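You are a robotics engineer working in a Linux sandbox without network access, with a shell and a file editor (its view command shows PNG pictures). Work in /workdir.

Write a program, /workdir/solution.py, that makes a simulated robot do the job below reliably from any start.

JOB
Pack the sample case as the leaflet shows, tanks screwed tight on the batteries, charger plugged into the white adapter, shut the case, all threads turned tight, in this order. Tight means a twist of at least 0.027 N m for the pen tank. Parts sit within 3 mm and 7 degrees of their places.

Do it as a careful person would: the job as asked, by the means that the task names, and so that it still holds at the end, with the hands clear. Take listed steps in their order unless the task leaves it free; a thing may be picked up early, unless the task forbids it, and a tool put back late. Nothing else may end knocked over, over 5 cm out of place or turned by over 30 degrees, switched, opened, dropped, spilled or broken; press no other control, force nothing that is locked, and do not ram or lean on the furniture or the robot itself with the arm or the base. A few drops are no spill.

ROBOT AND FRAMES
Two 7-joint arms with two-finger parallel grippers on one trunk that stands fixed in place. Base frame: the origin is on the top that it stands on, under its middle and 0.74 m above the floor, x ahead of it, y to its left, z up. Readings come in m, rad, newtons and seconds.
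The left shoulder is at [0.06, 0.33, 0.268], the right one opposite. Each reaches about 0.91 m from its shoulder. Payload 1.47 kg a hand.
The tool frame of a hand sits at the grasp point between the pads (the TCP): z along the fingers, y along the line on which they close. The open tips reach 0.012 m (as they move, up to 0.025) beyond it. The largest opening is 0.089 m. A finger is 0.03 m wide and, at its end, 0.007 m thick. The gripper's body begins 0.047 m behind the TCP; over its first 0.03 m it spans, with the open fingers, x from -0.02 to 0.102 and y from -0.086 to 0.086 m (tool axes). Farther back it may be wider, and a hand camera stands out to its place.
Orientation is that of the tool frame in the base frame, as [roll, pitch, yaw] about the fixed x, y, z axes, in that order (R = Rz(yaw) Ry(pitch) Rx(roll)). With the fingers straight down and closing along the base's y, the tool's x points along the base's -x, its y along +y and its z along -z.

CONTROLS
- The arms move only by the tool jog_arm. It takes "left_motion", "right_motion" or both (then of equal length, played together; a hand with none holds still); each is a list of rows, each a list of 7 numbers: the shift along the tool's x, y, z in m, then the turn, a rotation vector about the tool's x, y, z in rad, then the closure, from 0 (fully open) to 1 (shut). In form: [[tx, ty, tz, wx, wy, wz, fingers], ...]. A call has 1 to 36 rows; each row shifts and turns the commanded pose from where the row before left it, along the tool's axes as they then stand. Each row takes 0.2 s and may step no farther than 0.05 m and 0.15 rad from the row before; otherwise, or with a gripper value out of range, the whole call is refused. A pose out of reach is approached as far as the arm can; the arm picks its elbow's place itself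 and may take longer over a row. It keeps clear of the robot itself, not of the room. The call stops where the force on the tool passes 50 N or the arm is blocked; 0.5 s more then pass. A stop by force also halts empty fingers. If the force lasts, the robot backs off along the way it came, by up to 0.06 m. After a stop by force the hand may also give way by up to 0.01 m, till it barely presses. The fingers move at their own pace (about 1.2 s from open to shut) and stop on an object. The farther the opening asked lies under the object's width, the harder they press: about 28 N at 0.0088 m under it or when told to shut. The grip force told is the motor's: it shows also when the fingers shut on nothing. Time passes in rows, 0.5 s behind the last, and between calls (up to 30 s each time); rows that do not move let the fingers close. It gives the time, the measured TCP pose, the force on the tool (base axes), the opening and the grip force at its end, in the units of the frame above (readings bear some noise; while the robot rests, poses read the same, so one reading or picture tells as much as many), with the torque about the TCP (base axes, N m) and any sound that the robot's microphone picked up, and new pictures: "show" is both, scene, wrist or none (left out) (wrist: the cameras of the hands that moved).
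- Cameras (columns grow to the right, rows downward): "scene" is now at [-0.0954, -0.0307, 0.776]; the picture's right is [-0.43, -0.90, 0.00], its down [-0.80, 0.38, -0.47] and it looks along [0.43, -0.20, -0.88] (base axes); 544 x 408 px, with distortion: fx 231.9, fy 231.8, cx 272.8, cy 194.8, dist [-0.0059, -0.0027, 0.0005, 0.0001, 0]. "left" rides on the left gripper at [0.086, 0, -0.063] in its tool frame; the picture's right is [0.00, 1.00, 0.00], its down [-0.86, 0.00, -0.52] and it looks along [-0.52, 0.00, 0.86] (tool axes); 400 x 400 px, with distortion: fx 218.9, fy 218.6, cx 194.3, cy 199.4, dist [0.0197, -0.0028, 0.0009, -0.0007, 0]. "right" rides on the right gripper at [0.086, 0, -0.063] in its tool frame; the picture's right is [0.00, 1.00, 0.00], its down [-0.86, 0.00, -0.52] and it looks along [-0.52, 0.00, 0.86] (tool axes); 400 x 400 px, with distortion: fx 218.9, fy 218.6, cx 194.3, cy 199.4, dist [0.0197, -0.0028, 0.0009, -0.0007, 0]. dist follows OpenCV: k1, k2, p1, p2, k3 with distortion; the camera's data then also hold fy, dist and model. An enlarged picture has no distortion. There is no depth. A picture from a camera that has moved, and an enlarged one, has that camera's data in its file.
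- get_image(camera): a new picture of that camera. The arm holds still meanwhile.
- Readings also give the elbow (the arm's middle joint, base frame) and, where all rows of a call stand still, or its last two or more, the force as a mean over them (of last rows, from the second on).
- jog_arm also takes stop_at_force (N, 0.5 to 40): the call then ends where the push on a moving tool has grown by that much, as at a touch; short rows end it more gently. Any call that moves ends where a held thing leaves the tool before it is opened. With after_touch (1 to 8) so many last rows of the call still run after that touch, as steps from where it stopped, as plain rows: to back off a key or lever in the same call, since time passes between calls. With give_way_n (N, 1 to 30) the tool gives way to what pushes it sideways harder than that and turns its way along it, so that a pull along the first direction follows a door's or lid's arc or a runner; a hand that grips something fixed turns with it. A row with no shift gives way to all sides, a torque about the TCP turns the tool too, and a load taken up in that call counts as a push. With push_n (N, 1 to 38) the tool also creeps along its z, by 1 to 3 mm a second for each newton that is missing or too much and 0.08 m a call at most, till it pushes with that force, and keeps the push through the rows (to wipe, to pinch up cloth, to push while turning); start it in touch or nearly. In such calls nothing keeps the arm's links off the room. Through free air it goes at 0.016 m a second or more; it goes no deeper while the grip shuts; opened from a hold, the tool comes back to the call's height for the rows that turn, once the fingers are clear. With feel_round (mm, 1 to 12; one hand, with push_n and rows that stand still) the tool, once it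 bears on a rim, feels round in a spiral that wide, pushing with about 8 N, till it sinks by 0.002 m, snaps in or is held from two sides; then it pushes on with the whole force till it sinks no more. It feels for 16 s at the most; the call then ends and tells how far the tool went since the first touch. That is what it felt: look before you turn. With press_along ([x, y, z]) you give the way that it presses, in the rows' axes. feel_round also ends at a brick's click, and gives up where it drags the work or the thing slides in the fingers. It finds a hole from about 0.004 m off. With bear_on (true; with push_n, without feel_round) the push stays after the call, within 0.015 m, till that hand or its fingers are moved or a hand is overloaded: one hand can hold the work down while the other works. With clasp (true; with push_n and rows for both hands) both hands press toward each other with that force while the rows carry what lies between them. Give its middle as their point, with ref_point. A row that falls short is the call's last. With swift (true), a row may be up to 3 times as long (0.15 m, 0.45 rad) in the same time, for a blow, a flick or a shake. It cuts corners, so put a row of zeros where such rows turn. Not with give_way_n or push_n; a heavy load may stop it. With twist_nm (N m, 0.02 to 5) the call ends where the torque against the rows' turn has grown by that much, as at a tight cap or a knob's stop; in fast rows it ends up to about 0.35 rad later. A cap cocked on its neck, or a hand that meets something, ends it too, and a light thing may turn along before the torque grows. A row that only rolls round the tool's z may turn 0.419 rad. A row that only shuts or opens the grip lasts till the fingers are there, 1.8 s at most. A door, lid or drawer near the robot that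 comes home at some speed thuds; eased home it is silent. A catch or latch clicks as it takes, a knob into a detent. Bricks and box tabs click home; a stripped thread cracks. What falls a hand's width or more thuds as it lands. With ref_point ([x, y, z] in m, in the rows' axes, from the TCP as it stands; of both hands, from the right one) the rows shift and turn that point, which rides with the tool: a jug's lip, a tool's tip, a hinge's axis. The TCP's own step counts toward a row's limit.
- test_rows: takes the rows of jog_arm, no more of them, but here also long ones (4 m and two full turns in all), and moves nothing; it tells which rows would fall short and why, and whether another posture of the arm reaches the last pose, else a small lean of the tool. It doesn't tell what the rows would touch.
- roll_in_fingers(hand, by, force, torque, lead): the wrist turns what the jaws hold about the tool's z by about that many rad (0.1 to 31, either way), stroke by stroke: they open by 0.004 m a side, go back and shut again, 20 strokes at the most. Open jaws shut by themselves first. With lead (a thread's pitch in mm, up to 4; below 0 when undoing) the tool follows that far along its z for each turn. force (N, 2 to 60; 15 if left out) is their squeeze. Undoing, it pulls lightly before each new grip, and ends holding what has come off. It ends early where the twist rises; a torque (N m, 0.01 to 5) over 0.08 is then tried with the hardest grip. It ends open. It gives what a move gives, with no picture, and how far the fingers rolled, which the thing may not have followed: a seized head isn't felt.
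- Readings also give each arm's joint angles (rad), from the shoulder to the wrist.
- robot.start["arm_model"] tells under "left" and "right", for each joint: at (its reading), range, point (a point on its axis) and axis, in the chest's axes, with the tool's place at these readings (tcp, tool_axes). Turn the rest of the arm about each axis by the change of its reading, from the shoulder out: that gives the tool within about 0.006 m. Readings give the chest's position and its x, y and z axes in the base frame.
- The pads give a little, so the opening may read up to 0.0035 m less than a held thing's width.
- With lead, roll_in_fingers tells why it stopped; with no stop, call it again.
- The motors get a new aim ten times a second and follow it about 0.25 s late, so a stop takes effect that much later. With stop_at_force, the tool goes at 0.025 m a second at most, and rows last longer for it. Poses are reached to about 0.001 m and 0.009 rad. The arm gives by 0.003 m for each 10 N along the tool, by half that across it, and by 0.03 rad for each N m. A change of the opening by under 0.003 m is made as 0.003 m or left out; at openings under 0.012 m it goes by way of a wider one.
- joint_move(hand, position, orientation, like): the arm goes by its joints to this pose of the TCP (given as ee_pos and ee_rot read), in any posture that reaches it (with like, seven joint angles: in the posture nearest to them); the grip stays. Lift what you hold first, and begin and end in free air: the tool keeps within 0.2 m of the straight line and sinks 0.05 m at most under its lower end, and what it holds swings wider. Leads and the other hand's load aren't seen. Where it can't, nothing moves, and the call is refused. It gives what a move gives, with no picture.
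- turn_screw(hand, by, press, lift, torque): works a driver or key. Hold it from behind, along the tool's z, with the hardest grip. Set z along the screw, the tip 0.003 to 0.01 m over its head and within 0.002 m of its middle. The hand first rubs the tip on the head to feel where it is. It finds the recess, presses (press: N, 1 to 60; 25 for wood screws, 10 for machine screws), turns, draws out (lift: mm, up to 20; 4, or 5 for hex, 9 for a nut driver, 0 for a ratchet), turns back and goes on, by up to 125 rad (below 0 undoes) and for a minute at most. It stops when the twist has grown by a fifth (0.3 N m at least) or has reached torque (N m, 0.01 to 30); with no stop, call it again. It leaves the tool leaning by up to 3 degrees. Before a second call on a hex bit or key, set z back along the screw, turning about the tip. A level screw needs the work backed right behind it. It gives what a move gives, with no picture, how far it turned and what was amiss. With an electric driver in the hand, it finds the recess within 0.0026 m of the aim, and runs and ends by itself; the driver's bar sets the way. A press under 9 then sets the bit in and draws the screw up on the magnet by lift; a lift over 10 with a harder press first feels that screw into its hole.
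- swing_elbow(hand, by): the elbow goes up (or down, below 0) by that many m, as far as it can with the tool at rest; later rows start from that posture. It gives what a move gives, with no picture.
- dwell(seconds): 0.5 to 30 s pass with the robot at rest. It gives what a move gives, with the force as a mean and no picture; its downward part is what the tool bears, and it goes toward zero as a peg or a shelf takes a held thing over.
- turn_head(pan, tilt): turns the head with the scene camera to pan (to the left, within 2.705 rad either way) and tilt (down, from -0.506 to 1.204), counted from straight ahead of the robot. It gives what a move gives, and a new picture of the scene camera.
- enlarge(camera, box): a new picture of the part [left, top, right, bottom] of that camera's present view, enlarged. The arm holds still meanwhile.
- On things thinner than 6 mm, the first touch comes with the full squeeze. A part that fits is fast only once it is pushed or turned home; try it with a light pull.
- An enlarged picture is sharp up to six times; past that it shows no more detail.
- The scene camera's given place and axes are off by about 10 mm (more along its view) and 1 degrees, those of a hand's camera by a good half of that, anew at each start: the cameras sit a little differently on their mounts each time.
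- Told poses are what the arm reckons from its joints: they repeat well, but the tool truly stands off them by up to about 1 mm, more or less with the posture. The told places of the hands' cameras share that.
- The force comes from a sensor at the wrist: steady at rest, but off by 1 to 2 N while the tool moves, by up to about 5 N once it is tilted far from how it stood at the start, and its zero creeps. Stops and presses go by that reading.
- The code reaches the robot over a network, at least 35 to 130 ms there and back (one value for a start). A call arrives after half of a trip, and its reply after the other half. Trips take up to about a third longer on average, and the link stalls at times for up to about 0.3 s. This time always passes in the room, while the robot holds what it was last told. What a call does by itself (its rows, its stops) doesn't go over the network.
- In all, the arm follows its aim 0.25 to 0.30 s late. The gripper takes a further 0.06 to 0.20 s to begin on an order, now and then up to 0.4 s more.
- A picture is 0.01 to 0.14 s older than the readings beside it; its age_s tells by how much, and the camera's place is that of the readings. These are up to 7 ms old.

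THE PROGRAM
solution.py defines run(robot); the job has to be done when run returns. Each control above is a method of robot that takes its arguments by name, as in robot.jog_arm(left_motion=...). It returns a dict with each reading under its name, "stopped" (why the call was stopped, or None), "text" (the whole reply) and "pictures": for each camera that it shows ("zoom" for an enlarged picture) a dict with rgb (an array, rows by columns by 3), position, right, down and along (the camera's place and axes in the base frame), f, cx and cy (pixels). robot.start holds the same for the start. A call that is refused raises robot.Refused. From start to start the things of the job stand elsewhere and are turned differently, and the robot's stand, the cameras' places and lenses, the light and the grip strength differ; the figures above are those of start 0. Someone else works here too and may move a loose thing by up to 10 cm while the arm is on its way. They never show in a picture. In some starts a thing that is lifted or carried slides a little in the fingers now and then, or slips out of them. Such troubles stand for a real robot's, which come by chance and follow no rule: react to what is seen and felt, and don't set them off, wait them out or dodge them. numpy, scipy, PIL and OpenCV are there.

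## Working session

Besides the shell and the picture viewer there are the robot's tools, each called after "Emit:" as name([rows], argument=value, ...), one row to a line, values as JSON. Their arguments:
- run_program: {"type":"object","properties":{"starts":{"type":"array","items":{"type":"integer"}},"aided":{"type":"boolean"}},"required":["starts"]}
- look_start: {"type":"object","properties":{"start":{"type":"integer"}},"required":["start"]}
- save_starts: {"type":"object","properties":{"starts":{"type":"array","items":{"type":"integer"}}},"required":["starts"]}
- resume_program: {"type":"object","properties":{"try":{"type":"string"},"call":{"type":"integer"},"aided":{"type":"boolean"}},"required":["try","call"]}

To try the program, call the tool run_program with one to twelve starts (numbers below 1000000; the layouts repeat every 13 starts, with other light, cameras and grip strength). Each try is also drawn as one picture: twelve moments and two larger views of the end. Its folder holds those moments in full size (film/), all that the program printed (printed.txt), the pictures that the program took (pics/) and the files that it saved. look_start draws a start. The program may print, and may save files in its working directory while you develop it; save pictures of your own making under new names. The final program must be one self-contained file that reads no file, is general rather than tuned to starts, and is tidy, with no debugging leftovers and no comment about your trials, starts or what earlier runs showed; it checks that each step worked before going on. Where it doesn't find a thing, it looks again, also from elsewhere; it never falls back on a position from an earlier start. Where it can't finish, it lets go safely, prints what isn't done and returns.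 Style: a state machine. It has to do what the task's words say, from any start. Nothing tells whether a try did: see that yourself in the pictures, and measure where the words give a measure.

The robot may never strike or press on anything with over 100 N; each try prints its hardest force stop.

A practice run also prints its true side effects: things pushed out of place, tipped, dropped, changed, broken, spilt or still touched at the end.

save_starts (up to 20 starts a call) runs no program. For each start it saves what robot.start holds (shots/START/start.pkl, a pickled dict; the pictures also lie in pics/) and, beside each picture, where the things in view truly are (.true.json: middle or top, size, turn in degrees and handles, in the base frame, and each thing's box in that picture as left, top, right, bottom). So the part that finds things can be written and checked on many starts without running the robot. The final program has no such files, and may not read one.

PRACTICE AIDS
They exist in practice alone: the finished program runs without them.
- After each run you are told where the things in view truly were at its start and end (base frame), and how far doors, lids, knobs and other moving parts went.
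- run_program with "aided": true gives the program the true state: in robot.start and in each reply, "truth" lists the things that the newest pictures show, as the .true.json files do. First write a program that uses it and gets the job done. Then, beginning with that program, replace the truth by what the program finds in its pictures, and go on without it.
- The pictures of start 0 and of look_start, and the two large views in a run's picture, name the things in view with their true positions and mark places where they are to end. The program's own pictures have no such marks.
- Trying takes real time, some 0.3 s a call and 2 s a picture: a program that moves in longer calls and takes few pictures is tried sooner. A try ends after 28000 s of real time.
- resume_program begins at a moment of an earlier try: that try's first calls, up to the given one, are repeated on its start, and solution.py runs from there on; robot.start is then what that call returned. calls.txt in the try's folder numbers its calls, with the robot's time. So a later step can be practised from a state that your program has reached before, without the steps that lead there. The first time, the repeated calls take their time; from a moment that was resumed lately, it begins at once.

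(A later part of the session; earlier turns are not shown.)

```bash
cd /workdir && cat src/g_hand.py src/h_cell.py
```

```text
# ---------------------------------------------------------------- one hand

class Hand:
    """An arm with its gripper and camera.

    aim is the commanded pose, entry the pose in free air from which the present work began, part what the hand
    holds, and hold that part's pose in the tool frame.
    """

    def __init__(self, cell, side):
        self.cell, self.side = cell, side
        self.arm = Arm(cell.readings, side)
        view = cell.readings["pictures"][side]
        self.mount = inv(self.tool) @ frame(view["position"], view["right"], view["along"])
        self.focal, self.centre, self.width = view["f"], np.array([view["cx"], view["cy"]]), len(view["rgb"])
        self.aim, self.closure, self.grey = self.tool, 0.0, None
        self.entry = self.part = self.hold = self.held_width = None

    def read(self, name):
        return np.array(self.cell.readings[f"{self.side}_{name}"], float)

    @property
    def tool(self):
        pose = shift(*self.read("ee_pos"))
        pose[:3, :3] = Rotation.from_euler("xyz", self.read("ee_rot")).as_matrix()
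        return pose

    @property
    def opening(self):
        return float(self.read("grip_width"))

    @property
    def held(self):
        return self.tool @ self.hold

    @property
    def other(self):
        return self.cell.hands["left" if self.side == "right" else "right"]

    def load(self, shape=None, hold=None):
        """Balls round a held shape (by default the part now held), in the tool frame."""
        if shape is None and self.part is None:
            return NO_LOAD
        balls = (shape or self.part.shape).balls()
        return np.c_[apply(self.hold if hold is None else hold, balls[:, :3]), balls[:, 3]]

    def balls(self, joints=None, opening=None):
        riders = np.vstack([BODY_BALLS * MM, finger_balls(opening or self.opening), self.load()])
        return self.arm.balls(self.read("joint angles") if joints is None else joints, riders)

    def planner(self, opening=None, load=None, others=None):
        return Planner(self.arm, self.read("joint angles"), opening or self.opening,
                       self.load() if load is None else load, self.cell.obstacles(), others or self.other.balls())

    def act(self, control, **arguments):
        """A control that moves this arm; tells whether it ended at a touch or twist that it was told to stop at."""
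        reply = self.cell.call(control, **arguments)
        short = [text for name, text in reply.items() if "out of reach" in name]
        if reply["stopped"] or short or "push_n" in arguments or control == "roll_in_fingers":
            self.aim = self.tool
        if short:
            raise Trouble(f"the {self.side} hand is out of reach: {short[0]}")
        if self.part and (self.opening < 0.4 * self.held_width or "left the tool" in (reply["stopped"] or "")):
            part, pose, self.part = self.part, self.held, None
            part.pose, part.known = pose, False
            raise Trouble(f"the {part.name} slipped out of the {self.side} hand")
        if reply["stopped"] and "asked" not in reply["stopped"]:
            raise Trouble(f"the {self.side} hand was stopped: {reply['stopped']}")
        return bool(reply["stopped"])

    def jog(self, rows, **options):
        return self.act("jog_arm", **{f"{self.side}_motion": [[*map(float, row), self.closure] for row in rows]}, **options)

    def follow(self, poses, **options):
        """Move through poses that lie close together; tells whether a touch ended the move."""
        rows = [offset(np.eye(4), inv(before) @ after) for before, after in zip([self.aim] + poses, poses)]
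        self.aim = poses[-1]
        return any(self.jog(rows[first:first + 36], **options) for first in range(0, len(rows), 36))

    def move(self, goal, speed=0.1, **options):
        """A straight move; tells whether a touch ended it."""
        change = offset(self.aim, goal)
        count = int(max(np.linalg.norm(change[:3]) / (0.2 * speed), np.linalg.norm(change[3:]) / 0.12)) + 1
        return self.follow([nudge(self.aim, change * step / count) for step in range(1, count + 1)], **options)

    def creep(self, goal, what):
        """A slow straight move close by other things, on which nothing should be touched."""
        if self.move(goal, 0.025, stop_at_force=6):
            raise Trouble(f"the {self.side} hand met something on its way to {what}")

    def settle(self, goal, point, tolerance=0.3 * MM):
        """A short move, corrected until a point of the tool lies where it should."""
        self.move(goal, 0.03)
        for attempt in range(6):
            error = apply(goal, point) - apply(self.tool, point)
            if np.linalg.norm(error * (1, 1, 0.5)) < tolerance * (1 + 0.15 * attempt):
                break
            self.move(shift(*0.7 * error) @ self.aim)

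    def travel(self, goal, joints):
        """Go to a pose in a chosen posture, round everything that is in the way."""
        path = self.planner().route(joints)
        if path is None:
            raise Trouble(f"no free way for the {self.side} hand")
        stops, self.entry = [], None
        for start, end in zip([self.read("joint angles")] + path, path):
            stops += list(np.linspace(start, end, int(np.abs((end - start) * (1, 1, 1, 1, 1, 1, 0.5)).max() / 0.7) + 2)[1:])
        for stop in stops:
            pose = goal if stop is stops[-1] else self.arm.tool(stop)
            angles = Rotation.from_matrix(pose[:3, :3]).as_euler("xyz")
            self.act("joint_move", hand=self.side, position=pose[:3, 3].tolist(), orientation=angles.tolist(),
                     like=stop.tolist())
            self.aim = pose
        self.entry = goal

    def reach(self, choices):
        """Go to the first pose of the first choice whose further poses can then be reached in straight moves."""
        for poses in choices:
            planner = self.planner()
            for _, joints in planner.postures(poses, WORK_MARGIN)[:3]:
                if planner.route(joints) is not None:
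                    self.travel(poses[0], joints)
                    return poses
        raise Trouble(f"the {self.side} hand finds no free posture")

    def open_to(self, opening):
        self.closure = float(np.clip(1 - opening / FULL_OPENING, 0, 1))
        self.jog([np.zeros(6)])

    def grasp(self, part, pose, width):
        """Shut the fingers on a part that lies at this pose. The pads centre it and turn it parallel to themselves."""
        before = self.opening
        self.open_to(0)
        if abs(self.opening + MM - width) > 3 * MM:
            self.open_to(before)
            raise Trouble(f"the {self.side} hand did not get hold of the {part.name}")
        hold = inv(self.tool) @ pose @ shift(*part.shape.middle)
        gripped_side = unit(hold[1, :3] * (0, 1, 1) if part.is_round else np.round(hold[1, :3]))
        hold = nudge(hold, np.r_[0, -hold[1, 3], 0, np.cross(hold[:3, :3] @ gripped_side, (0, 1, 0))])
        self.part, self.hold, self.held_width = part, hold @ shift(*-part.shape.middle), self.opening

    def release(self, gap):
        part, pose, self.part = self.part, self.held, None
        self.open_to(self.opening + 2 * gap)
        part.pose, part.known = pose, True

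    def viewing(self, point, distance, yaw, slant=0.0):
        """The pose from which the camera looks at a point, slanted from the vertical toward the heading yaw."""
        camera = shift(*point) @ turn(z=yaw) @ turn(y=slant) @ frame(distance * UP, (0, -1, 0), -UP)
        return camera @ inv(self.mount)

    def look(self, points=None, margin=0.0):
        """An enlarged picture of the points with a margin round them, or the whole view."""
        camera, low, size = self.tool @ self.mount, np.zeros(2), self.width
        if points is not None:
            local = apply(inv(camera), points)
            local[:, 2] = np.maximum(local[:, 2], 0.03)
            pixels = np.clip(self.centre + self.focal * local[:, :2] / local[:, 2:], 0, self.width)
            size = np.ptp(pixels, axis=0).max() + 2 * margin * self.focal / local[:, 2].mean()
            size = int(np.clip(size, self.width / 6 + 1, self.width))
            low = np.clip((pixels.min(0) + pixels.max(0) - size) / 2, 0, self.width - size)
        return self.develop(self.enlarge(*map(int, low), size))

    def overview(self):
        """Nearly the whole view, sharper than one picture shows it. The first one gives the camera's grey."""
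        size = int(0.44 * self.width)
        starts = self.width // 2 + 4 - size, self.width // 2 - 4
        shot = stitch([self.enlarge(left, top, size) for top in starts for left in starts])
        if self.grey is None:
            self.grey = self.develop(shot).grey()
        return self.develop(shot)

    def enlarge(self, left, top, size):
        return self.cell.call("enlarge", camera=self.side, box=[left, top, left + size, top + size])["pictures"]["zoom"]

    def develop(self, shot):
        return Picture(shot, self.tool @ self.mount, 0.0 if self.grey is None else self.grey)

    def calibrate(self):
        """Find how the camera really sits, from the edges of its own fingers, shut and open."""
        nominal, tool, views = self.mount, np.eye(4), []
        for opening, sides, margin in ((0.014, [(1, -1)], 0.02), (FULL_OPENING, [(1,), (-1,)], 0.008)):
            self.open_to(opening)
            for signs in sides:
                corners = [(x, sign * (self.opening / 2 + y), finger_tip(self.opening) - z)
                           for sign in signs for x in (-0.016, 0.016) for y in (0, 0.012) for z in (0, 0.025)]
                picture = self.look(apply(self.tool, corners), margin)
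                picture.pose, picture.eye = nominal, nominal[:3, 3]
                views.append((picture, finger_outline(self.opening)))
            if len(views) == 1:
                moves = np.eye(6)[:3] * 2 * MM
                score = contrast_score(picture, *views[0][1](picture, tool), 1.2 * MM)
                tool = search(score, lattice(tool, moves, (10, 10, 10)), moves)[0][0]
            tool, share = fit(views, tool, [10 * MM] * 3 + [0.008] * 3, 1.5 * MM, prior=np.eye(4))
            if share < 0.7:
                self.mount = nominal
                raise Trouble(f"the {self.side} camera does not make out its fingers")
            self.mount = inv(tool) @ nominal

    def hides(self, eye, points, margin=0.8 * MM):
        return hidden_by_fingers(self.tool, self.opening, eye, points, margin)


# ---------------------------------------------------------------- the work cell

LID_LENGTH, LID_THICKNESS, LID_OPEN = 0.178, 0.022, 98.5 * DEG
PARKING = {"left": (0.41, 0.24, 0.16), "right": (0.38, -0.74, 0.16)}
HIGH_PARKING = (0.46, 0.31, 0.33)


class Cell:
    """The robot, its hands, and what is known of the case and the parts."""

    def __init__(self, robot):
        self.robot, self.readings, self.sounds = robot, dict(robot.start), []
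        self.hands = {side: Hand(self, side) for side in ("left", "right")}
        self.items = make_parts()
        self.case, self.case_known, self.parkings = None, False, {}

    def call(self, control, **arguments):
        try:
            reply = getattr(self.robot, control)(**arguments)
        except self.robot.Refused as refusal:
            raise Trouble(f"{control} was refused: {refusal}") from refusal
        self.readings.update(reply)
        self.sounds += [reply["heard"]] if "heard" in reply else []
        return reply

    @property
    def parts(self):
        """The items to pack, and the parts that are still to be joined to them."""
        return self.items + [item.mate for item in self.items if item.mate]

    def holder(self, part):
        return next((hand for hand in self.hands.values() if hand.part is part), None)

    def whereabouts(self):
        """The pose of each part whose place is known."""
        return {part: self.holder(part).held if self.holder(part) else self.case @ part.seat if part.packed else part.pose
                for part in self.parts if part.known}

    def lid(self, angle=LID_OPEN):
        """The lid's frame: from the hinge, x along it and z out through its top."""
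        return self.case @ shift(HINGE_X) @ turn(y=-angle)

    def lid_box(self):
        if self.case is None:
            return shift(0.2, -0.24, 0.1), (0.1, 0.18, 0.112)
        return self.lid() @ shift(0.09, 0, 0.011), (0.093, 0.126, 0.014)

    def obstacles(self):
        return ROOM + [self.lid_box()]

    def parking(self, hand, busy=(0.3, -0.25)):
        """The pose and posture in which a hand waits while the other one works at a place."""
        place = PARKING[hand.side]
        if hand.side == "left" and np.linalg.norm(np.subtract(place[:2], busy[:2])) < 0.22:
            place = HIGH_PARKING
        if place not in self.parkings:
            pose = shift(*place) @ pointing_down(0)
            self.parkings[place] = pose, hand.planner(FULL_OPENING, NO_LOAD, NO_OTHER_ARM).postures([pose], 0)[0][1]
        return self.parkings[place]

    def park(self, hand, *busy):
        pose, joints = self.parking(hand, *busy)
        if np.linalg.norm(offset(hand.tool, pose)) > 0.03:
            hand.travel(pose, joints)

    def screen(self, but=None, margin=0.8 * MM):
        """A function of an eye and points: which sight lines pass through or close by a finger, or a held or packed part."""
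        things = [(part.shape, inv(pose)) for part, pose in self.whereabouts().items()
                  if part is not but and (part.packed or self.holder(part))]
        fingers = [(hand.tool, hand.opening) for hand in self.hands.values()]

        def hidden(eye, points):
            behind = [hidden_by_fingers(tool, opening, eye, points, margin) for tool, opening in fingers]
            behind += [shape.cast(apply(to_shape, eye), apply(to_shape, points), margin)[1] >= 0 for shape, to_shape in things]
            return np.any(behind, 0)
        return hidden

    def measure_case(self, picture):
        outline = case_outline(self.screen(margin=2 * MM))
        level = shift(*self.case[:2, 3], FOAM_TOP) @ turn(z=heading(self.case[:3, 0]))
        moves, share = np.eye(6)[[0, 1, 5]] * [[2 * MM], [2 * MM], [DEG]], 0.0
        if len(outline(picture, level)[0]) > 40:
            score = contrast_score(picture, *outline(picture, level), 1.5 * MM)
            start = search(score, lattice(level, moves, (5, 5, 3)), moves)[0][0]
            case, share = fit([(picture, outline)], start, [0.01, 0.01, 0.001, 0.003, 0.003, 0.1], 2 * MM)
        self.case_known = share > 0.75
        if not self.case_known:
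            raise Trouble("the case is not where it was")
        self.case = case

    def check_case(self, hand):
        self.measure_case(hand.look(apply(self.case, RIM_POINTS)))

    def measure_resting(self, picture, part):
        hidden = self.screen(part)
        counts = (6, 6, 0, 0, 0, 0 if part.stands else 3)
        start, score = match(picture, part.shape, part.pose, counts, hidden)
        pose, share = fit([(picture, shape_outline(part.shape, hidden))], start, [5 * MM, 5 * MM, 0.5 * MM, 0.01, 0.01, 0.001 if part.stands else 0.1],
                          2 * MM, pivot=part.shape.middle)
        self.note("resting", part.name, score, share)
        part.known = score > 0.3 and share > 0.5
        if not part.known:
            raise Trouble(f"the {part.name} is not where it was")
        part.pose = pose

    def follow_slide(self, picture, holder, outline, spread):
        """The pose of a held part and the share of its outline found; it may have slid or turned between the pads."""
        views, held, axes = [(picture, outline)], holder.held, holder.tool[:3, :3]
        pivot = apply(inv(holder.hold), (0, 0, finger_tip(holder.opening) - 0.008))
        pose, share = fit(views, held, spread, 1.5 * MM, axes, pivot=pivot)
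        self.note("   still", share, offset(holder.hold @ shift(*pivot), inv(holder.tool) @ pose @ shift(*pivot)) * [1e3, 1e3, 1e3, 57, 57, 57])
        if share < 0.8 and len(outline(picture, held)[0]) >= 8:
            score = contrast_score(picture, *outline(picture, held), 0.7 * MM)
            found = search_near(score, held, [1.2 * MM] * 3 + [3 * DEG] * 3, (7, 0, 7, 0, 4, 0), pivot, axes)[0]
            for start in (held, *found[:2]):
                slid, slid_share = fit(views, start, np.maximum(spread, (2 * MM, 0, 3 * MM, 0, 0.04, 0)), 1.5 * MM, axes, held, pivot)
                self.note("   slid?", slid_share, offset(holder.hold @ shift(*pivot), inv(holder.tool) @ slid @ shift(*pivot)) * [1e3, 1e3, 1e3, 57, 57, 57])
                if slid_share > share + 0.12:
                    pose, share = slid, slid_share
        return pose, share

    def measure_held(self, hand, picture):
        """Find how a part lies in the camera's own hand. A slide shows in the edges that run from pad to pad."""
        outline = shape_outline(hand.part.shape, self.screen(hand.part), ("cream",))

        def crosswise(picture, pose):
            points, across, brighter = outline(picture, pose)
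            keep = np.abs(across @ hand.hold[1, :3]) < 0.75
            return points[keep], across[keep], brighter[keep]

        pose, share = self.follow_slide(picture, hand, crosswise, [MM, 0.1 * MM, 0.7 * MM, 0.001, 0.002, 0.001])
        pose, whole = fit([(picture, outline)], pose, [0.01 * MM, 0.3 * MM, 0.01 * MM, 0.005, 0.0002, 0.005], MM,
                          hand.tool[:3, :3], pivot=hand.part.shape.middle)
        self.note("held", hand.part.name, share, whole, offset(hand.hold @ shift(*hand.part.shape.middle), inv(hand.tool) @ pose @ shift(*hand.part.shape.middle)) * [1e3, 1e3, 1e3, 57, 57, 57])
        if max(share, whole) < 0.45:
            raise Trouble(f"the {hand.part.name} is not made out in the {hand.side} hand")
        hand.hold = inv(hand.tool) @ pose

    def sight(self, picture, holder):
        """The pose of a part in the other hand, whose place the two arms do not reckon quite alike."""
        outline = shape_outline(holder.part.shape, self.screen(holder.part), ())
        pose, share = self.follow_slide(picture, holder, outline, [MM] * 3 + [0.01, 0.02, 0.01])
        self.note("sight", holder.part.name, share, offset(holder.held, pose) * [1e3, 1e3, 1e3, 57, 57, 57])
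        if share < 0.45:
            raise Trouble(f"the {holder.part.name} is not made out from the other hand")
        return aligned(pose, holder.held) if holder.part.is_round else pose

    def check_hold(self, hand):
        self.measure_held(hand, hand.look(hand.part.shape.points(hand.held), 0.012))
```

```bash
cd /workdir && cat src/h_finder.py src/i_handling.py
```

```text
# ---------------------------------------------------------------- finding things

# Where a hand looks (x, y), and toward which side its camera stands back from there (degrees). Three views cover the work.
VIEWS = [("right", 0.29, -0.25, 0), ("right", 0.24, -0.55, 0), ("left", 0.26, 0.05, 0), ("left", 0.28, 0.2, -30),
         ("left", 0.28, -0.06, 35), ("right", 0.28, -0.42, -35), ("right", 0.28, -0.7, 30), ("right", 0.33, -0.1, -20)]
# Places on the table where a part may be put down for a while, the handiest first.
SPOTS = sorted(((x, y, 0.0) for x in np.arange(0.21, 0.4, 0.03) for y in np.arange(0.1, 0.32, 0.03)),
               key=lambda spot: np.hypot(spot[0] - 0.33, spot[1] - 0.24))


class Finder:
    """Searches overviews for the case, the parts and clear spots."""

    def __init__(self, cell):
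        self.cell, self.clear = cell, {}

    def missing(self):
        return [part for part in self.cell.parts if not part.known]

    def visit(self, side, x, y, toward):
        hand = self.cell.hands[side]
        self.cell.park(hand.other, (x, y))
        if hand.part is None:
            hand.open_to(FULL_OPENING)
        hand.reach([hand.viewing((x, y, RACK_HEIGHT), 0.31, (toward + swing) * DEG, slant * DEG)]
                   for slant in (30, 40) for swing in (0, -20, 20))
        return self.overview(hand)

    def overview(self, hand):
        """A picture and what hides things in it. The case is sought in it at once if its place is not known."""
        picture = hand.overview()
        if not self.cell.case_known:
            self.find_case(picture)
        hidden = self.cell.screen(margin=2 * MM)
        self.note_spots(picture, hidden)
        return picture, hidden

    def find_case(self, picture):
        cell, before = self.cell, self.cell.case
        places = work_grid(5 * MM, FOAM_TOP)
        places = places[picture.shows(picture.pixels(places))]
        tones = picture.sample(picture.tones, picture.pixels(places)[None])[0]
        places = places[(np.abs(np.diff(tones)).max(1) < 0.1) & (np.abs(tones.mean(1)) < 0.7)]
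        if not len(places):
            return
        score = contrast_score(picture, RIM_POINTS[::7], RIM_OUT[::7], 1.0, 4 * MM)
        moves = np.eye(6)[[0, 1, 5]] * [[3 * MM], [3 * MM], [2 * DEG]]
        poses = spread_out(places, [turn(z=yaw * DEG) for yaw in range(-72, 73, 4)])
        cell.case = search(score, poses, moves, 20)[0][0]
        try:
            cell.measure_case(picture)
            if before is None:
                self.read_tags(picture)
        except Trouble:
            cell.case, cell.case_known = before, False

    def read_tags(self, picture):
        """Give each bottle and pen the pocket that bears its colour."""
        def agreement(colour, x, y):
            spots = apply(self.cell.case, np.array([(x + dx, y + dy, 0) for dx in (-2, 0, 2) for dy in (-1, 1)]) * MM)
            return picture.sample(picture.likeness(colour), picture.pixels(spots)[None]).mean()

        rows = max(itertools.permutations(BOTTLE_ROWS),
                   key=lambda rows: sum(agreement(colour, -78.6, y) for colour, y in zip(BOTTLE_COLOURS, rows)))
        seats = {f"{colour} bottle": placed_at(-8.5, y, -0.2, 180) for colour, y in zip(BOTTLE_COLOURS, rows)}
        if min(agreement(colour, -78.6, y) for colour, y in zip(BOTTLE_COLOURS, rows)) < 0.1:
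            raise Trouble("the tags cannot be read")
        rows = sorted(PEN_ROWS, key=lambda x: agreement("purple", x, -118.2))
        seats |= {f"{colour} battery": placed_at(x, -31, -0.75, 90) for colour, x in zip(PEN_COLOURS, rows)}
        for item in self.cell.items:
            item.seat = seats.get(item.name, item.seat)

    def note_spots(self, picture, hidden):
        """A spot is clear where the picture shows no edge round it."""
        detail = np.abs(cv2.GaussianBlur(picture.tones, (0, 0), 2) - cv2.GaussianBlur(picture.tones, (0, 0), 5)).max(2)
        disc = np.array([(x, y, 0) for x in range(-40, 41, 2) for y in range(-40, 41, 2) if np.hypot(x, y) <= 40]) * MM
        for spot in SPOTS:
            if not picture.conceals(spot + disc[::10], hidden).any():
                self.clear[spot] = picture.sample(detail, picture.pixels(spot + disc)[None]).max() < 0.02

    def clear_spots(self, part):
        others = [other.shape.points(pose) for other, pose in self.cell.whereabouts().items()
                  if other is not part and not self.cell.holder(other)]
        return [spot for spot in SPOTS
                if self.clear.get(spot) and all(np.linalg.norm(points - spot, axis=1).min() > 0.05 for points in others)]

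    def find_parts(self, views):
        """Look for all that is missing; the parts with strong colours first, as they rule places out for the others."""
        for part in sorted(self.missing(), key=lambda part: (part.colour in SHADES, -part.shape.size[0])):
            found = [self.examine(picture, hidden, part, pose) for picture, hidden in views
                     for pose in self.hunches(picture, hidden, part)]
            self.cell.note("find", part.name, np.array(sorted([f[0] for f in found])[::-1][:5]))
            merit, pose = max(found, key=lambda candidate: candidate[0], default=(0, None))
            if merit > 0.55:
                part.pose, part.known = pose, True

    def open_places(self, picture, hidden, height):
        """Points of a level that the picture shows, away from the lid and the parts that are known."""
        places = work_grid(3 * MM, height)
        places = places[picture.shows(picture.pixels(places), 8)]
        free = ~hidden(picture.eye, places)
        if self.cell.case_known:
            free &= box_distance(self.cell.case, (0.088, 0.125, 0.03), places) > 5 * MM
            for share in np.linspace(0, 0.8, 20):
                free &= box_distance(*self.cell.lid_box(), places + share * (picture.eye - places)) > 5 * MM
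        for part, pose in self.cell.whereabouts().items():
            free &= box_distance(pose @ shift(*part.shape.middle), part.shape.size / 2, places) > 4 * MM
        return places[free]

    def hunches(self, picture, hidden, part, count=4):
        """The poses, well apart, at which the part's colours roughly agree with the picture."""
        stance = (turn(z=np.pi) @ UPRIGHT if part.stands else np.eye(4)) @ shift(*-part.shape.middle)
        places = self.open_places(picture, hidden, part.height)
        likeness = picture.likeness(part.colour).astype(np.float32)
        blobs = cv2.GaussianBlur(likeness, (0, 0), 4) - cv2.GaussianBlur(likeness, (0, 0), 25)
        places = places[np.argsort(-picture.sample(blobs, picture.pixels(places + 0.007 * UP)[:, None])[:, 0])[:1500]]
        poses = spread_out(places, [turn(z=yaw * DEG) @ stance for yaw in range(0, 1 if part.stands else 360, 12)])
        score = colour_score(picture, part.shape, apply(inv(stance), 0.3 * UP), 2.5 * MM)
        values, middles = in_batches(score, poses), apply(poses, part.shape.middle)
        for _ in range(count):
            best = values.argmax()
            if values[best] < 0.25:
                return
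            yield poses[best]
            values[np.linalg.norm(middles - middles[best], axis=1) < 0.02] = 0

    def examine(self, picture, hidden, part, pose):
        """A hunch made exact, with whichever end ahead suits better: its merit and its pose."""
        to_middle, found = shift(*part.shape.middle), []
        for swing in (0,) if part.stands else (0, np.pi):
            start = nudge(pose @ to_middle, np.r_[0, 0, 0, 0, 0, swing]) @ inv(to_middle)
            for shifts, turns in ((4, 7), (1, 2)):
                start = match(picture, part.shape, start, (shifts, shifts, 0, 0, 0, 0 if part.stands else turns), hidden)[0]
            exact, share = fit([(picture, shape_outline(part.shape, hidden))], start,
                               [5 * MM, 5 * MM, 0.7 * MM, 0.01, 0.01, 0.001 if part.stands else 0.1], 2 * MM, pivot=part.shape.middle)
            score = colour_score(picture, part.shape, apply(inv(exact), picture.eye), MM)(exact[None])[0]
            merit = score * np.sqrt(share)
            found.append((merit + 0.3 * mark_contrast(picture, part, exact), merit, exact))
        return max(found, key=lambda candidate: candidate[0])[1:]


def mark_contrast(picture, part, pose):
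    """How plainly a part's mark shows, from 0 to 1; where it faces away, nothing speaks for it or against it."""
    if part.mark is None:
        return 0.0
    spot, facing, step = map(np.array, part.mark)
    if angle_between(facing, apply(inv(pose), picture.eye) - spot) > 78 * DEG:
        return 0.25
    mark, *sides = picture.sample(picture.likeness(part.colour), picture.pixels(apply(pose, [spot, spot - step, spot + step]))[None])[0]
    return np.clip(np.mean(sides) - mark, 0, 1)


# ---------------------------------------------------------------- picking and placing

LIFT = 0.05
PLAY = 0.004


def effort(hand, part, grip, pose, loaded=True):
    """How awkward it is for a hand to come down on a part at this pose; infinite where it cannot."""
    tool, load = pose @ grip.pose, hand.load(part.shape, inv(grip.pose)) if loaded else NO_LOAD
    parked = hand.other.balls(hand.cell.parking(hand.other, pose[:3, 3])[1])
    found = hand.planner(grip.width + 2 * PLAY, load, parked).postures([raised(tool, LIFT), tool], WORK_MARGIN)
    return found[0][0] if found else np.inf


def choose_grip(hands, part, pose, ways, goals):
    """The cost, hand, grip and pose of the best way to take a part and bring it to each goal in turn.

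    Each goal is a list of poses, of which one has to be reached. A standing round part may be taken from any side.
    """
    best = np.inf, None, None, None
    rolls = np.array([0, 1, -1, 2, -2, 3, -3, 4]) * 45 * DEG if part.stands else [0.0]
    for grip, hand in itertools.product(ways, hands):
        cost = grip.drawback + 0.5 * hands.index(hand)
        for choices in goals:
            if cost + 0.7 < best[0]:
                cost += min(effort(hand, part, grip, goal) for goal in choices)
        for roll in rolls:
            if cost + 1.5 * abs(roll) + 0.7 < best[0]:
                total = cost + 1.5 * abs(roll) + effort(hand, part, grip, pose @ turn(x=roll), loaded=False)
                best = min(best, (total, hand, grip, pose @ turn(x=roll)), key=lambda option: option[0])
    return best


def pick(cell, hand, part, grip):
    cell.park(hand.other, part.centre)
    hand.open_to(grip.width + 2 * PLAY)
    hand.reach([[raised(part.pose @ grip.pose, LIFT)]])
    cell.measure_resting(hand.look(part.shape.points(part.pose), 0.018), part)
    tool = part.pose @ grip.pose
    hand.move(raised(tool, 0.025))
    hand.settle(raised(tool, 0.02), (0, 0, 0.02), 0.6 * MM)
    hand.creep(raised(hand.aim, -0.02), f"the {part.name}")
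    hand.grasp(part, part.pose, grip.width)
    hand.move(raised(hand.aim, LIFT), 0.05)
    hand.entry = hand.aim


def withdraw(hand, gap):
    """Let go and lift the fingers clear."""
    hand.release(gap)
    hand.move(raised(hand.aim, LIFT), 0.05)
    hand.entry = hand.aim


def put_down(cell, hand, goal):
    """Lower the held part at a pose until it rests there."""
    part, tool = hand.part, goal @ inv(hand.hold)
    cell.park(hand.other, goal[:3, 3])
    hand.reach([[raised(tool, LIFT), tool]])
    cell.check_hold(hand)
    tool = goal @ inv(hand.hold)
    hand.creep(raised(tool, 0.008), "the table")
    if not hand.move(raised(tool, -0.004), 0.006, stop_at_force=3):
        raise Trouble(f"the {part.name} found no rest")
    withdraw(hand, PLAY)


def place(cell, hand):
    """Lower the held part into its pocket; where it bears on the rim, try a little to the sides."""
    part = hand.part
    cell.park(hand.other)
    tool = cell.case @ part.seat @ inv(hand.hold)
    hand.reach([[raised(tool, LIFT), tool]])
    depth = FOAM_TOP - part.shape.points(cell.case @ part.seat)[:, 2].min()
    cell.check_case(hand)
    seat = cell.case @ part.seat
    for height in (depth + 0.012, depth + 0.003):
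        cell.check_hold(hand)
        hand.creep(raised(seat @ inv(hand.hold), height), "the case")
    tool, middle = seat @ inv(hand.hold), apply(hand.hold, part.shape.middle)
    ahead = unit(seat[:3, 2 if part.stands else 0] * (1, 1, 0))
    for forth, aside in ((0, 0), (1, 0), (-1, 0), (0, 1), (0, -1), (2, 0), (-2, 0)):
        hand.settle(shift(*0.8 * MM * (forth * ahead + aside * np.cross(UP, ahead))) @ raised(tool, height), middle)
        hand.move(raised(hand.aim, -height - MM), 0.008, stop_at_force=4)
        short = (apply(hand.tool, middle) - apply(tool, middle))[2]
        cell.note("seat", part.name, (apply(hand.tool, middle) - apply(tool, middle)) @ cell.case[:3, :3] / MM, hand.read("wrist_force"))
        if short < 0.55 * depth:
            withdraw(hand, 2.5 * MM)
            part.packed = True
            hand.open_to(hand.opening + 0.035)
            return check_seat(cell, hand.look(part.shape.points(seat), 0.012), part)
    raise Trouble(f"the {part.name} does not go into its pocket")


def check_seat(cell, picture, part):
    """Make sure that a part lies in its pocket; if it does not, it counts as still to be found and packed."""
    seat, screen = cell.case @ part.seat, cell.screen(part)

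    def hidden(eye, points):
        return screen(eye, points) | (points[:, 2] < seat[2, 3] - part.seat[2, 3] - 1.5 * MM)

    pose, share = fit([(picture, shape_outline(part.shape, hidden))], seat, [2 * MM, 2 * MM, 0.05 * MM, 0.002, 0.002, 0.04], 2 * MM,
                      pivot=part.shape.middle)
    error = offset(seat @ shift(*part.shape.middle), pose @ shift(*part.shape.middle))
    score = colour_score(picture, part.shape, apply(inv(pose), picture.eye), MM,
                         lambda points: picture.conceals(apply(pose, points), hidden))(pose[None])[0]
    cell.note("seated", part.name, score, share, error[:3] @ cell.case[:3, :3] / MM, error[3:] @ cell.case[:3, :3] / DEG)
    if share < 0.3 or np.linalg.norm(error[:3]) > 4 * MM or angle_between(pose[:3, 0], seat[:3, 0]) > 7 * DEG:
        part.packed = part.known = False
        raise Trouble(f"the {part.name} does not lie in its pocket")
```

```bash
cd /workdir && cat src/j_pens.py src/m_machine.py
```

```text
# ---------------------------------------------------------------- screwing a tank on a battery

# Where the hands meet: the pose of the thread, with the pen's axis rising toward the left hand.
MEETINGS = [shift(x, y, 0.1) @ turn(z=90 * DEG) @ turn(y=-35 * DEG) for x, y in ((0.34, 0.0), (0.37, 0.0), (0.38, -0.1))]
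MOUTHPIECE = 0.009
# The left hand on a tank's mouthpiece, its z along the tank and its camera to one side.
END_GRIP = shift(0.0487 + finger_tip(MOUTHPIECE)) @ frame((0, 0, 0), (0, 1, 0), (-1, 0, 0))
CAMERA_SWEEP = np.array([(0.093 * np.cos(angle), 0.093 * np.sin(angle), -0.075, 0.021) for angle in SIDES[::3]])
FIRST_TURN = 3.0
THREAD_PITCH_MM = 0.5
TIGHT_NM = 0.05


class PenShop:
    """The right hand holds a battery, the left hand screws a tank on it."""

    def __init__(self, cell):
        self.cell, self.left, self.right = cell, cell.hands["left"], cell.hands["right"]

    def meet(self, swing):
        """The right hand presents its part, and the left hand lines up behind it with room to roll by an angle."""
        left, right = self.left, self.right
        self.cell.park(left)
        for meeting in MEETINGS:
            try:
                right.reach([[meeting @ inv(right.hold)]])
            except Trouble:
                continue
            self.cell.check_hold(right)
            goal = right.held @ END_GRIP
            poses = [goal @ shift(z=-0.03), goal, goal @ turn(z=swing / 2), goal @ turn(z=swing)]
            found = left.planner(load=CAMERA_SWEEP if swing else NO_LOAD).postures(poses, 4 * MM)
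            if found:
                return left.travel(poses[0], found[0][1])
        raise Trouble("the hands find no place to meet")

    def reach_mouthpiece(self):
        """Bring the left fingers round the mouthpiece of what the right hand holds; gives that thing's pose."""
        left, right = self.left, self.right
        left.open_to(0.04)
        self.meet(FIRST_TURN if right.part.loose else 0.0)
        left.creep(right.held @ END_GRIP @ shift(z=-0.005), "the mouthpiece")
        pose = self.cell.sight(left.look(TANK.points(right.held), 0.012), right)
        left.open_to(MOUTHPIECE + 2 * PLAY)
        left.settle(pose @ END_GRIP, apply(inv(END_GRIP), (0.05, 0, 0)))
        return pose

    def hand_over(self):
        left, right = self.left, self.right
        pose = self.reach_mouthpiece()
        left.grasp(right.part, pose, MOUTHPIECE)
        right.release(0.008)
        right.move(right.aim @ shift(z=-0.04))
        left.entry, right.entry = left.aim, right.aim
        left.hold = aligned(left.hold, inv(END_GRIP))
        self.cell.check_hold(left)

    def joined_pose(self):
        """Where the left hand has to bring the tank; each camera sees the other hand's part from the side."""
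        cell, left, right = self.cell, self.left, self.right
        for hand in (left, right):
            cell.check_hold(hand)
        battery_view = left.look(apply(right.held, [(0, 0, 0), (-0.05, 0, 0)]), 0.016)
        tank_view = right.look(apply(left.held, [(0, 0, 0), (0.05, 0, 0)]), 0.016)
        battery, tank = cell.sight(battery_view, right), cell.sight(tank_view, left)
        misfit = combine([(battery_view.eye, left.held, aligned(battery, left.held)),
                          (tank_view.eye, tank, aligned(right.held, tank))])
        self.cell.note("misfit", misfit[:3] @ right.held[:3, :3] / MM, misfit[3:] @ right.held[:3, :3] / DEG)
        return nudge(left.held, misfit)

    def twist(self, angle, **options):
        left = self.left
        left.follow([left.aim @ left.hold @ turn(x=-part) @ inv(left.hold) for part in np.linspace(0, angle, 22)[1:]], **options)

    def start_thread(self):
        """Set the tank on the battery and turn it until it holds there by itself."""
        left, right = self.left, self.right
        self.meet(FIRST_TURN)
        joined = aligned(right.held, left.held)
        for _ in range(3):
            left.creep(joined @ shift(0.022) @ inv(left.hold), "the battery")
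            guess, joined = joined, self.joined_pose()
            if np.linalg.norm(offset(guess, joined) / ([2 * MM] * 3 + [3 * DEG] * 3)) < 1:
                break
        axis, unloaded = joined[:3, 0], right.read("wrist_force")
        for aside in np.array([(0, 0), (1, 0), (-1, 0), (0, 1), (0, -1)]) * 1.3 * MM:
            left.settle(joined @ shift(0.006, *aside) @ inv(left.hold), left.hold[:3, 3])
            touched = left.move(shift(*-0.009 * axis) @ left.aim, 0.006, stop_at_force=2.5)
            self.cell.note("touch", touched, apply(inv(joined), left.held[:3, 3]) / MM, left.read("wrist_force"))
            if touched and (left.held[:3, 3] - joined[:3, 3]) @ axis < 2.8 * MM:
                break
        else:
            raise Trouble("the tank's stud does not go into the battery")
        self.twist(FIRST_TURN, push_n=4)
        pressed = left.aim
        self.cell.note("turned", apply(inv(joined), left.held[:3, 3]) / MM, left.read("wrist_force"), left.read("ft_torque"))
        for back in (0.0055, 0.007, 0.0085):
            left.move(shift(*back * axis) @ pressed, 0.01)
            holds = (right.read("wrist_force") - unloaded) @ axis > 1.4
            self.cell.note("pulled", (right.read("wrist_force") - unloaded) @ axis, apply(inv(joined), left.held[:3, 3]) / MM, left.read("wrist_force"))
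            if holds:
                break
        left.move(shift(*(back - 0.0025) * axis) @ pressed, 0.01)
        if not holds:
            self.twist(-FIRST_TURN)
            raise Trouble("the tank's thread did not take")
        pose = left.held
        right.hold = inv(right.tool) @ aligned(joined, right.held)
        left.release(PLAY)
        right.part.join_mate()
        right.part.loose = True
        left.move(aligned(pose, left.tool @ inv(END_GRIP)) @ END_GRIP, 0.02)

    def tighten(self):
        left, pen = self.left, self.right.part
        if np.linalg.norm(left.tool[:3, 3] - (self.right.held @ END_GRIP)[:3, 3]) > 0.008:
            self.reach_mouthpiece()
        for _ in range(5):
            stopped = left.act("roll_in_fingers", hand="left", by=15.0, force=15, torque=TIGHT_NM, lead=THREAD_PITCH_MM)
            self.cell.note("rolled", self.cell.readings["fingers rolled"], left.opening)
            if stopped and float(self.cell.readings["fingers rolled"]) < 0.3:
                pen.loose = False
                break
        left.open_to(0.025)
        left.move(left.aim @ shift(z=-0.035))
        left.entry = left.aim
        if pen.loose:
            raise Trouble(f"the tank does not get tight on the {pen.name}")


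# ---------------------------------------------------------------- plugging the charger in

SOCKET_UP = shift(z=0.04) @ inv(UPRIGHT)
PLUG_LENGTH = 0.0099


def sight_plug(cell, hand):
    """Find how the held charger stands to the socket. Its own camera cannot tell its tilt, so the other one looks too."""
    adapter, other = hand.part.mate, hand.other
    both = np.vstack([CHARGER.points(hand.held), ADAPTER.points(adapter.pose)])
    side_view = other.look(both, 0.012)
    cell.measure_resting(side_view, adapter)
    from_side = side_view.eye, cell.sight(side_view, hand), adapter.pose
    own_view = hand.look(both, 0.012)
    cell.measure_held(hand, own_view)
    cell.measure_resting(own_view, adapter)
    misfit = combine([from_side, (own_view.eye, hand.held, adapter.pose)])
    cell.note("plug misfit", misfit[:3] @ adapter.pose[:3, :3] / MM, misfit[3:] @ adapter.pose[:3, :3] / DEG)
    hand.hold = inv(hand.tool) @ nudge(adapter.pose, -misfit)


def plug_in(cell, hand):
    """Push the held charger down into the adapter, which stands on the table with its socket up."""
    charger, adapter, other = hand.part, hand.part.mate, hand.other
    cell.park(other, adapter.centre)
    tool, height = adapter.pose @ inv(hand.hold), 0.013
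    hand.reach([[raised(tool, 0.035), tool]])
    cell.measure_resting(hand.look(ADAPTER.points(adapter.pose), 0.018), adapter)
    hand.creep(raised(adapter.pose @ inv(hand.hold), 0.025), "the adapter")
    across = heading(adapter.pose[:3, 1] * np.sign(adapter.pose[1, 1]) * other.arm.mirror * -1)
    other.open_to(FULL_OPENING)
    other.reach([other.viewing(adapter.pose[:3, 3], distance, across + swing * DEG, slant * DEG)]
                for swing in (0, 20, -20, 35, -35) for distance, slant in ((0.26, 55), (0.32, 55), (0.32, 40)))
    sight_plug(cell, hand)
    socket = adapter.pose
    for aside, forth in ((0, 0), (0, 1), (0, -1), (1, 0), (-1, 0), (0, 2), (0, -2)):
        tool = socket @ shift(0, 0.7 * MM * aside, 0.7 * MM * forth) @ inv(hand.hold)
        hand.settle(raised(tool, height), apply(hand.hold, (PLUG_LENGTH, 0, 0)), 0.25 * MM)
        hand.move(raised(hand.aim, 0.004 - height), 0.005, stop_at_force=5)
        cell.note("entered", apply(inv(socket), hand.held[:3, 3]) / MM, hand.read("wrist_force"))
        if hand.held[2, 3] - socket[2, 3] < PLUG_LENGTH - 1.7 * MM:
            break
    else:
        raise Trouble("the plug does not find the socket")
    cell.sounds.clear()
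    for force in (18, 26):
        hand.move(raised(hand.aim, -0.018), 0.008, stop_at_force=force)
        cell.note("pushed", apply(inv(socket), hand.held[:3, 3]) / MM, hand.read("wrist_force"), cell.sounds)
        if cell.sounds or hand.held[2, 3] - socket[2, 3] < MM:
            charger.join_mate()
            hand.move(raised(hand.aim, LIFT + 0.004), 0.04)
            hand.entry = hand.aim
            return
    raise Trouble("the plug does not go home")


# ---------------------------------------------------------------- shutting the lid

PUSH_POINT = 0.158


def lid_pusher(cell, angle, lean, gap=0.0):
    """The pose in which a rounded corner of the shut fingers lies on the lid's top, or their edge on its rim."""
    into = max(angle + lean - 90 * DEG, 0)
    standoff = LID_THICKNESS + gap + (0.004 + (LID_LENGTH - PUSH_POINT) * np.sin(into)) / np.cos(into)
    corner = apply(cell.lid(angle), (PUSH_POINT, 0, standoff))
    return shift(*corner) @ pointing_down(heading(cell.case[:3, 0]), lean) @ shift(-0.012, 0, 0.004 - finger_tip(0))


def shut_lid(cell, hand):
    """Reach behind the lid, ease it down along its arc and press it home; the catch is heard and the height is felt."""
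    hand.open_to(0)
    planner = Planner(hand.arm, hand.read("joint angles"), 0.0, NO_LOAD, ROOM, hand.other.balls())
    for lean in np.array([20, 30, 10, 40]) * DEG:
        behind = lid_pusher(cell, LID_OPEN, lean, 0.018)
        arc = [lid_pusher(cell, angle * DEG, lean) for angle in (*range(98, 20, -3), *range(20, 1, -1))]
        found = planner.postures([raised(behind, LIFT), behind, *arc[::4]], WORK_MARGIN)
        if found:
            break
    else:
        raise Trouble("the hand does not get behind the lid")
    hand.travel(raised(behind, LIFT), found[0][1])
    hand.creep(behind, "the back of the lid")
    cell.sounds.clear()
    shut = lid_pusher(cell, 0, lean)
    if not hand.follow(arc, stop_at_force=10):
        hand.move(raised(shut, -0.006), 0.008, stop_at_force=10)
    gap = hand.tool[2, 3] - shut[2, 3]
    cell.note("lid", gap / MM, cell.sounds, hand.read("wrist_force"))
    hand.move(raised(hand.aim, LIFT))
    hand.entry = hand.aim
    if abs(gap) > 2.5 * MM or not cell.sounds:
        raise Trouble("the lid did not shut")


# ---------------------------------------------------------------- the state machine

class State(Enum):
    SET_UP = auto()
    SURVEY = auto()
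    PLAN = auto()
    SEARCH = auto()
    PICK = auto()
    HAND_OVER = auto()
    START_THREAD = auto()
    TIGHTEN = auto()
    STAND_UP = auto()
    PLUG_IN = auto()
    PLACE = auto()
    INSPECT = auto()
    SHUT = auto()
    RECOVER = auto()
    FINISH = auto()
    END = auto()


class Packer:
    """Each state is the method of its name and gives the next state. PLAN reads the next step from what is known."""

    def __init__(self, robot):
        self.cell = Cell(robot)
        self.finder, self.pens = Finder(self.cell), PenShop(self.cell)
        self.left, self.right = self.cell.hands["left"], self.cell.hands["right"]
        self.calibrated, self.surveyed, self.is_shut = set(), False, False
        self.item = self.part = self.stand = None
        self.troubles = Counter()

    def run(self):
        state = State.SET_UP
        while state is not State.END:
            try:
                state = getattr(self, state.name.lower())()
            except Trouble as trouble:
                print(f"{state.name}: {trouble}")
                self.troubles[self.item] += 1
                state = State.RECOVER if self.troubles[self.item] <= 4 else State.FINISH

    def set_up(self):
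        for hand in (self.right, self.left):
            if hand not in self.calibrated:
                self.cell.park(hand)
                hand.calibrate()
                self.calibrated.add(hand)
        return State.SURVEY

    def survey(self):
        self.finder.find_parts([self.finder.visit(*view) for view in VIEWS[:3]])
        self.surveyed = True
        return State.PLAN

    def plan(self):
        cell = self.cell
        if not self.surveyed:
            return State.SET_UP
        self.item = item = next((item for item in cell.items if not item.packed), None)
        if not cell.case_known or self.finder.missing():
            return State.SEARCH
        if item is None:
            return State.INSPECT
        mate = item.mate
        mate_waits = mate and not (self.left.part is mate if mate.is_round else self.stands_ready(mate))
        self.part = part = mate if mate_waits else item
        if not cell.holder(part):
            return State.PICK
        if mate_waits:
            return State.HAND_OVER if mate.is_round else State.STAND_UP
        if mate:
            return State.START_THREAD if mate.is_round else State.PLUG_IN
        return State.TIGHTEN if item.loose else State.PLACE

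    def stands_ready(self, adapter):
        return not self.cell.holder(adapter) and adapter.pose[2, 0] < -0.95

    def search(self):
        cell, finder = self.cell, self.finder
        hints = [pose[:2, 3] for pose in [None if cell.case_known else cell.case] + [part.pose for part in finder.missing()]
                 if pose is not None]
        for view in sorted(VIEWS, key=lambda view: np.linalg.norm(hints[0] - view[1:3])) if hints else VIEWS[::-1]:
            finder.find_parts([finder.visit(*view)])
            if cell.case_known and not finder.missing():
                return State.PLAN
        raise Trouble("not found: " + ", ".join(["the case"] * (not cell.case_known) + [part.name for part in finder.missing()]))

    def standing_places(self):
        return [shift(*spot) @ turn(z=yaw * DEG) @ SOCKET_UP for spot in self.finder.clear_spots(self.part)[:2] for yaw in (-40, 0)]

    def errand(self):
        """Which hands may take the present part, the likelier first, and where they then have to bring it."""
        item, part = self.item, self.part
        hands = [self.left, self.right] if part.centre[1] > -0.25 else [self.right, self.left]
        seat = [self.cell.case @ item.seat]
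        if item.loose or item.mate and item.is_round:
            return [self.right], [MEETINGS[:1]] + [seat] * (part is item)
        if part is not item:
            return hands, [self.standing_places()[:1]]
        return hands, [[item.mate.pose], seat] if item.mate else [seat]

    def pick(self):
        cell, part = self.cell, self.part
        hands, goals = self.errand()
        cost, hand, grip, pose = choose_grip(hands, part, part.pose, part.grips, goals)
        if hand is None:
            return self.move_aside(hands, goals)
        cell.note("pick", part.name, hand.side, part.grips.index(grip), cost)
        part.pose = pose
        pick(cell, hand, part, grip)
        return State.PLAN

    def move_aside(self, hands, goals):
        """Put a part that cannot be taken with a fitting grip down at a clear spot, where it can."""
        cell, part = self.cell, self.part
        height = -part.shape.low[2]
        for spot, yaw in itertools.product(self.finder.clear_spots(part)[:2], range(-180, 180, 45)):
            goal = shift(*spot) @ turn(z=yaw * DEG) @ shift(-part.shape.middle[0], 0, height)
            if choose_grip(hands, part, goal, part.grips[:1], goals)[0] < 4:
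                _, hand, grip, part_pose = choose_grip([self.left, self.right], part, part.pose, part.spare_grips, [[goal]])
                if hand:
                    cell.note("aside", part.name, hand.side, part.spare_grips.index(grip), spot, yaw)
                    pick(cell, hand, part, grip)
                    put_down(cell, hand, goal)
                    return State.PLAN
        raise Trouble(f"no grip suits the {part.name}")

    def hand_over(self):
        self.pens.hand_over()
        return State.PLAN

    def start_thread(self):
        self.pens.start_thread()
        return State.PLAN

    def tighten(self):
        self.pens.tighten()
        return State.PLAN

    def stand_up(self):
        put_down(self.cell, self.cell.holder(self.part), self.standing_places()[0])
        return State.PLAN

    def plug_in(self):
        plug_in(self.cell, self.cell.holder(self.part))
        return State.PLAN

    def place(self):
        place(self.cell, self.cell.holder(self.part))
        return State.PLAN

    def inspect(self):
        cell, hand = self.cell, self.right
        cell.park(self.left)
        hand.open_to(FULL_OPENING)
        hand.reach([hand.viewing(cell.case[:3, 3], 0.2, heading(cell.case[:3, 0]), slant * DEG)] for slant in (15, 25, 35))
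        picture = hand.overview()
        cell.measure_case(picture)
        for item in cell.items:
            check_seat(cell, picture, item)
        return State.SHUT

    def shut(self):
        shut_lid(self.cell, self.right)
        self.is_shut = True
        return State.FINISH

    def recover(self):
        """See what the hands still hold, and back them out of what they were doing."""
        for hand in (self.left, self.right):
            hand.aim = hand.tool
            if hand.part:
                hand.open_to(0)
            if hand.entry is not None and np.linalg.norm(offset(hand.aim, hand.entry)) > 2 * MM:
                hand.move(hand.entry, 0.04)
        return State.PLAN

    def finish(self):
        for hand in (self.left, self.right):
            try:
                self.cell.park(hand)
            except Trouble as trouble:
                print(f"FINISH: {trouble}")
        undone = [f"the {item.name} is not packed" for item in self.cell.items if not item.packed]
        undone += [] if self.is_shut else ["the case is not shut"]
        print("Not done: " + "; ".join(undone) if undone else "The case is packed and shut.")
        return State.END


def run(robot):
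    Packer(robot).run()
```

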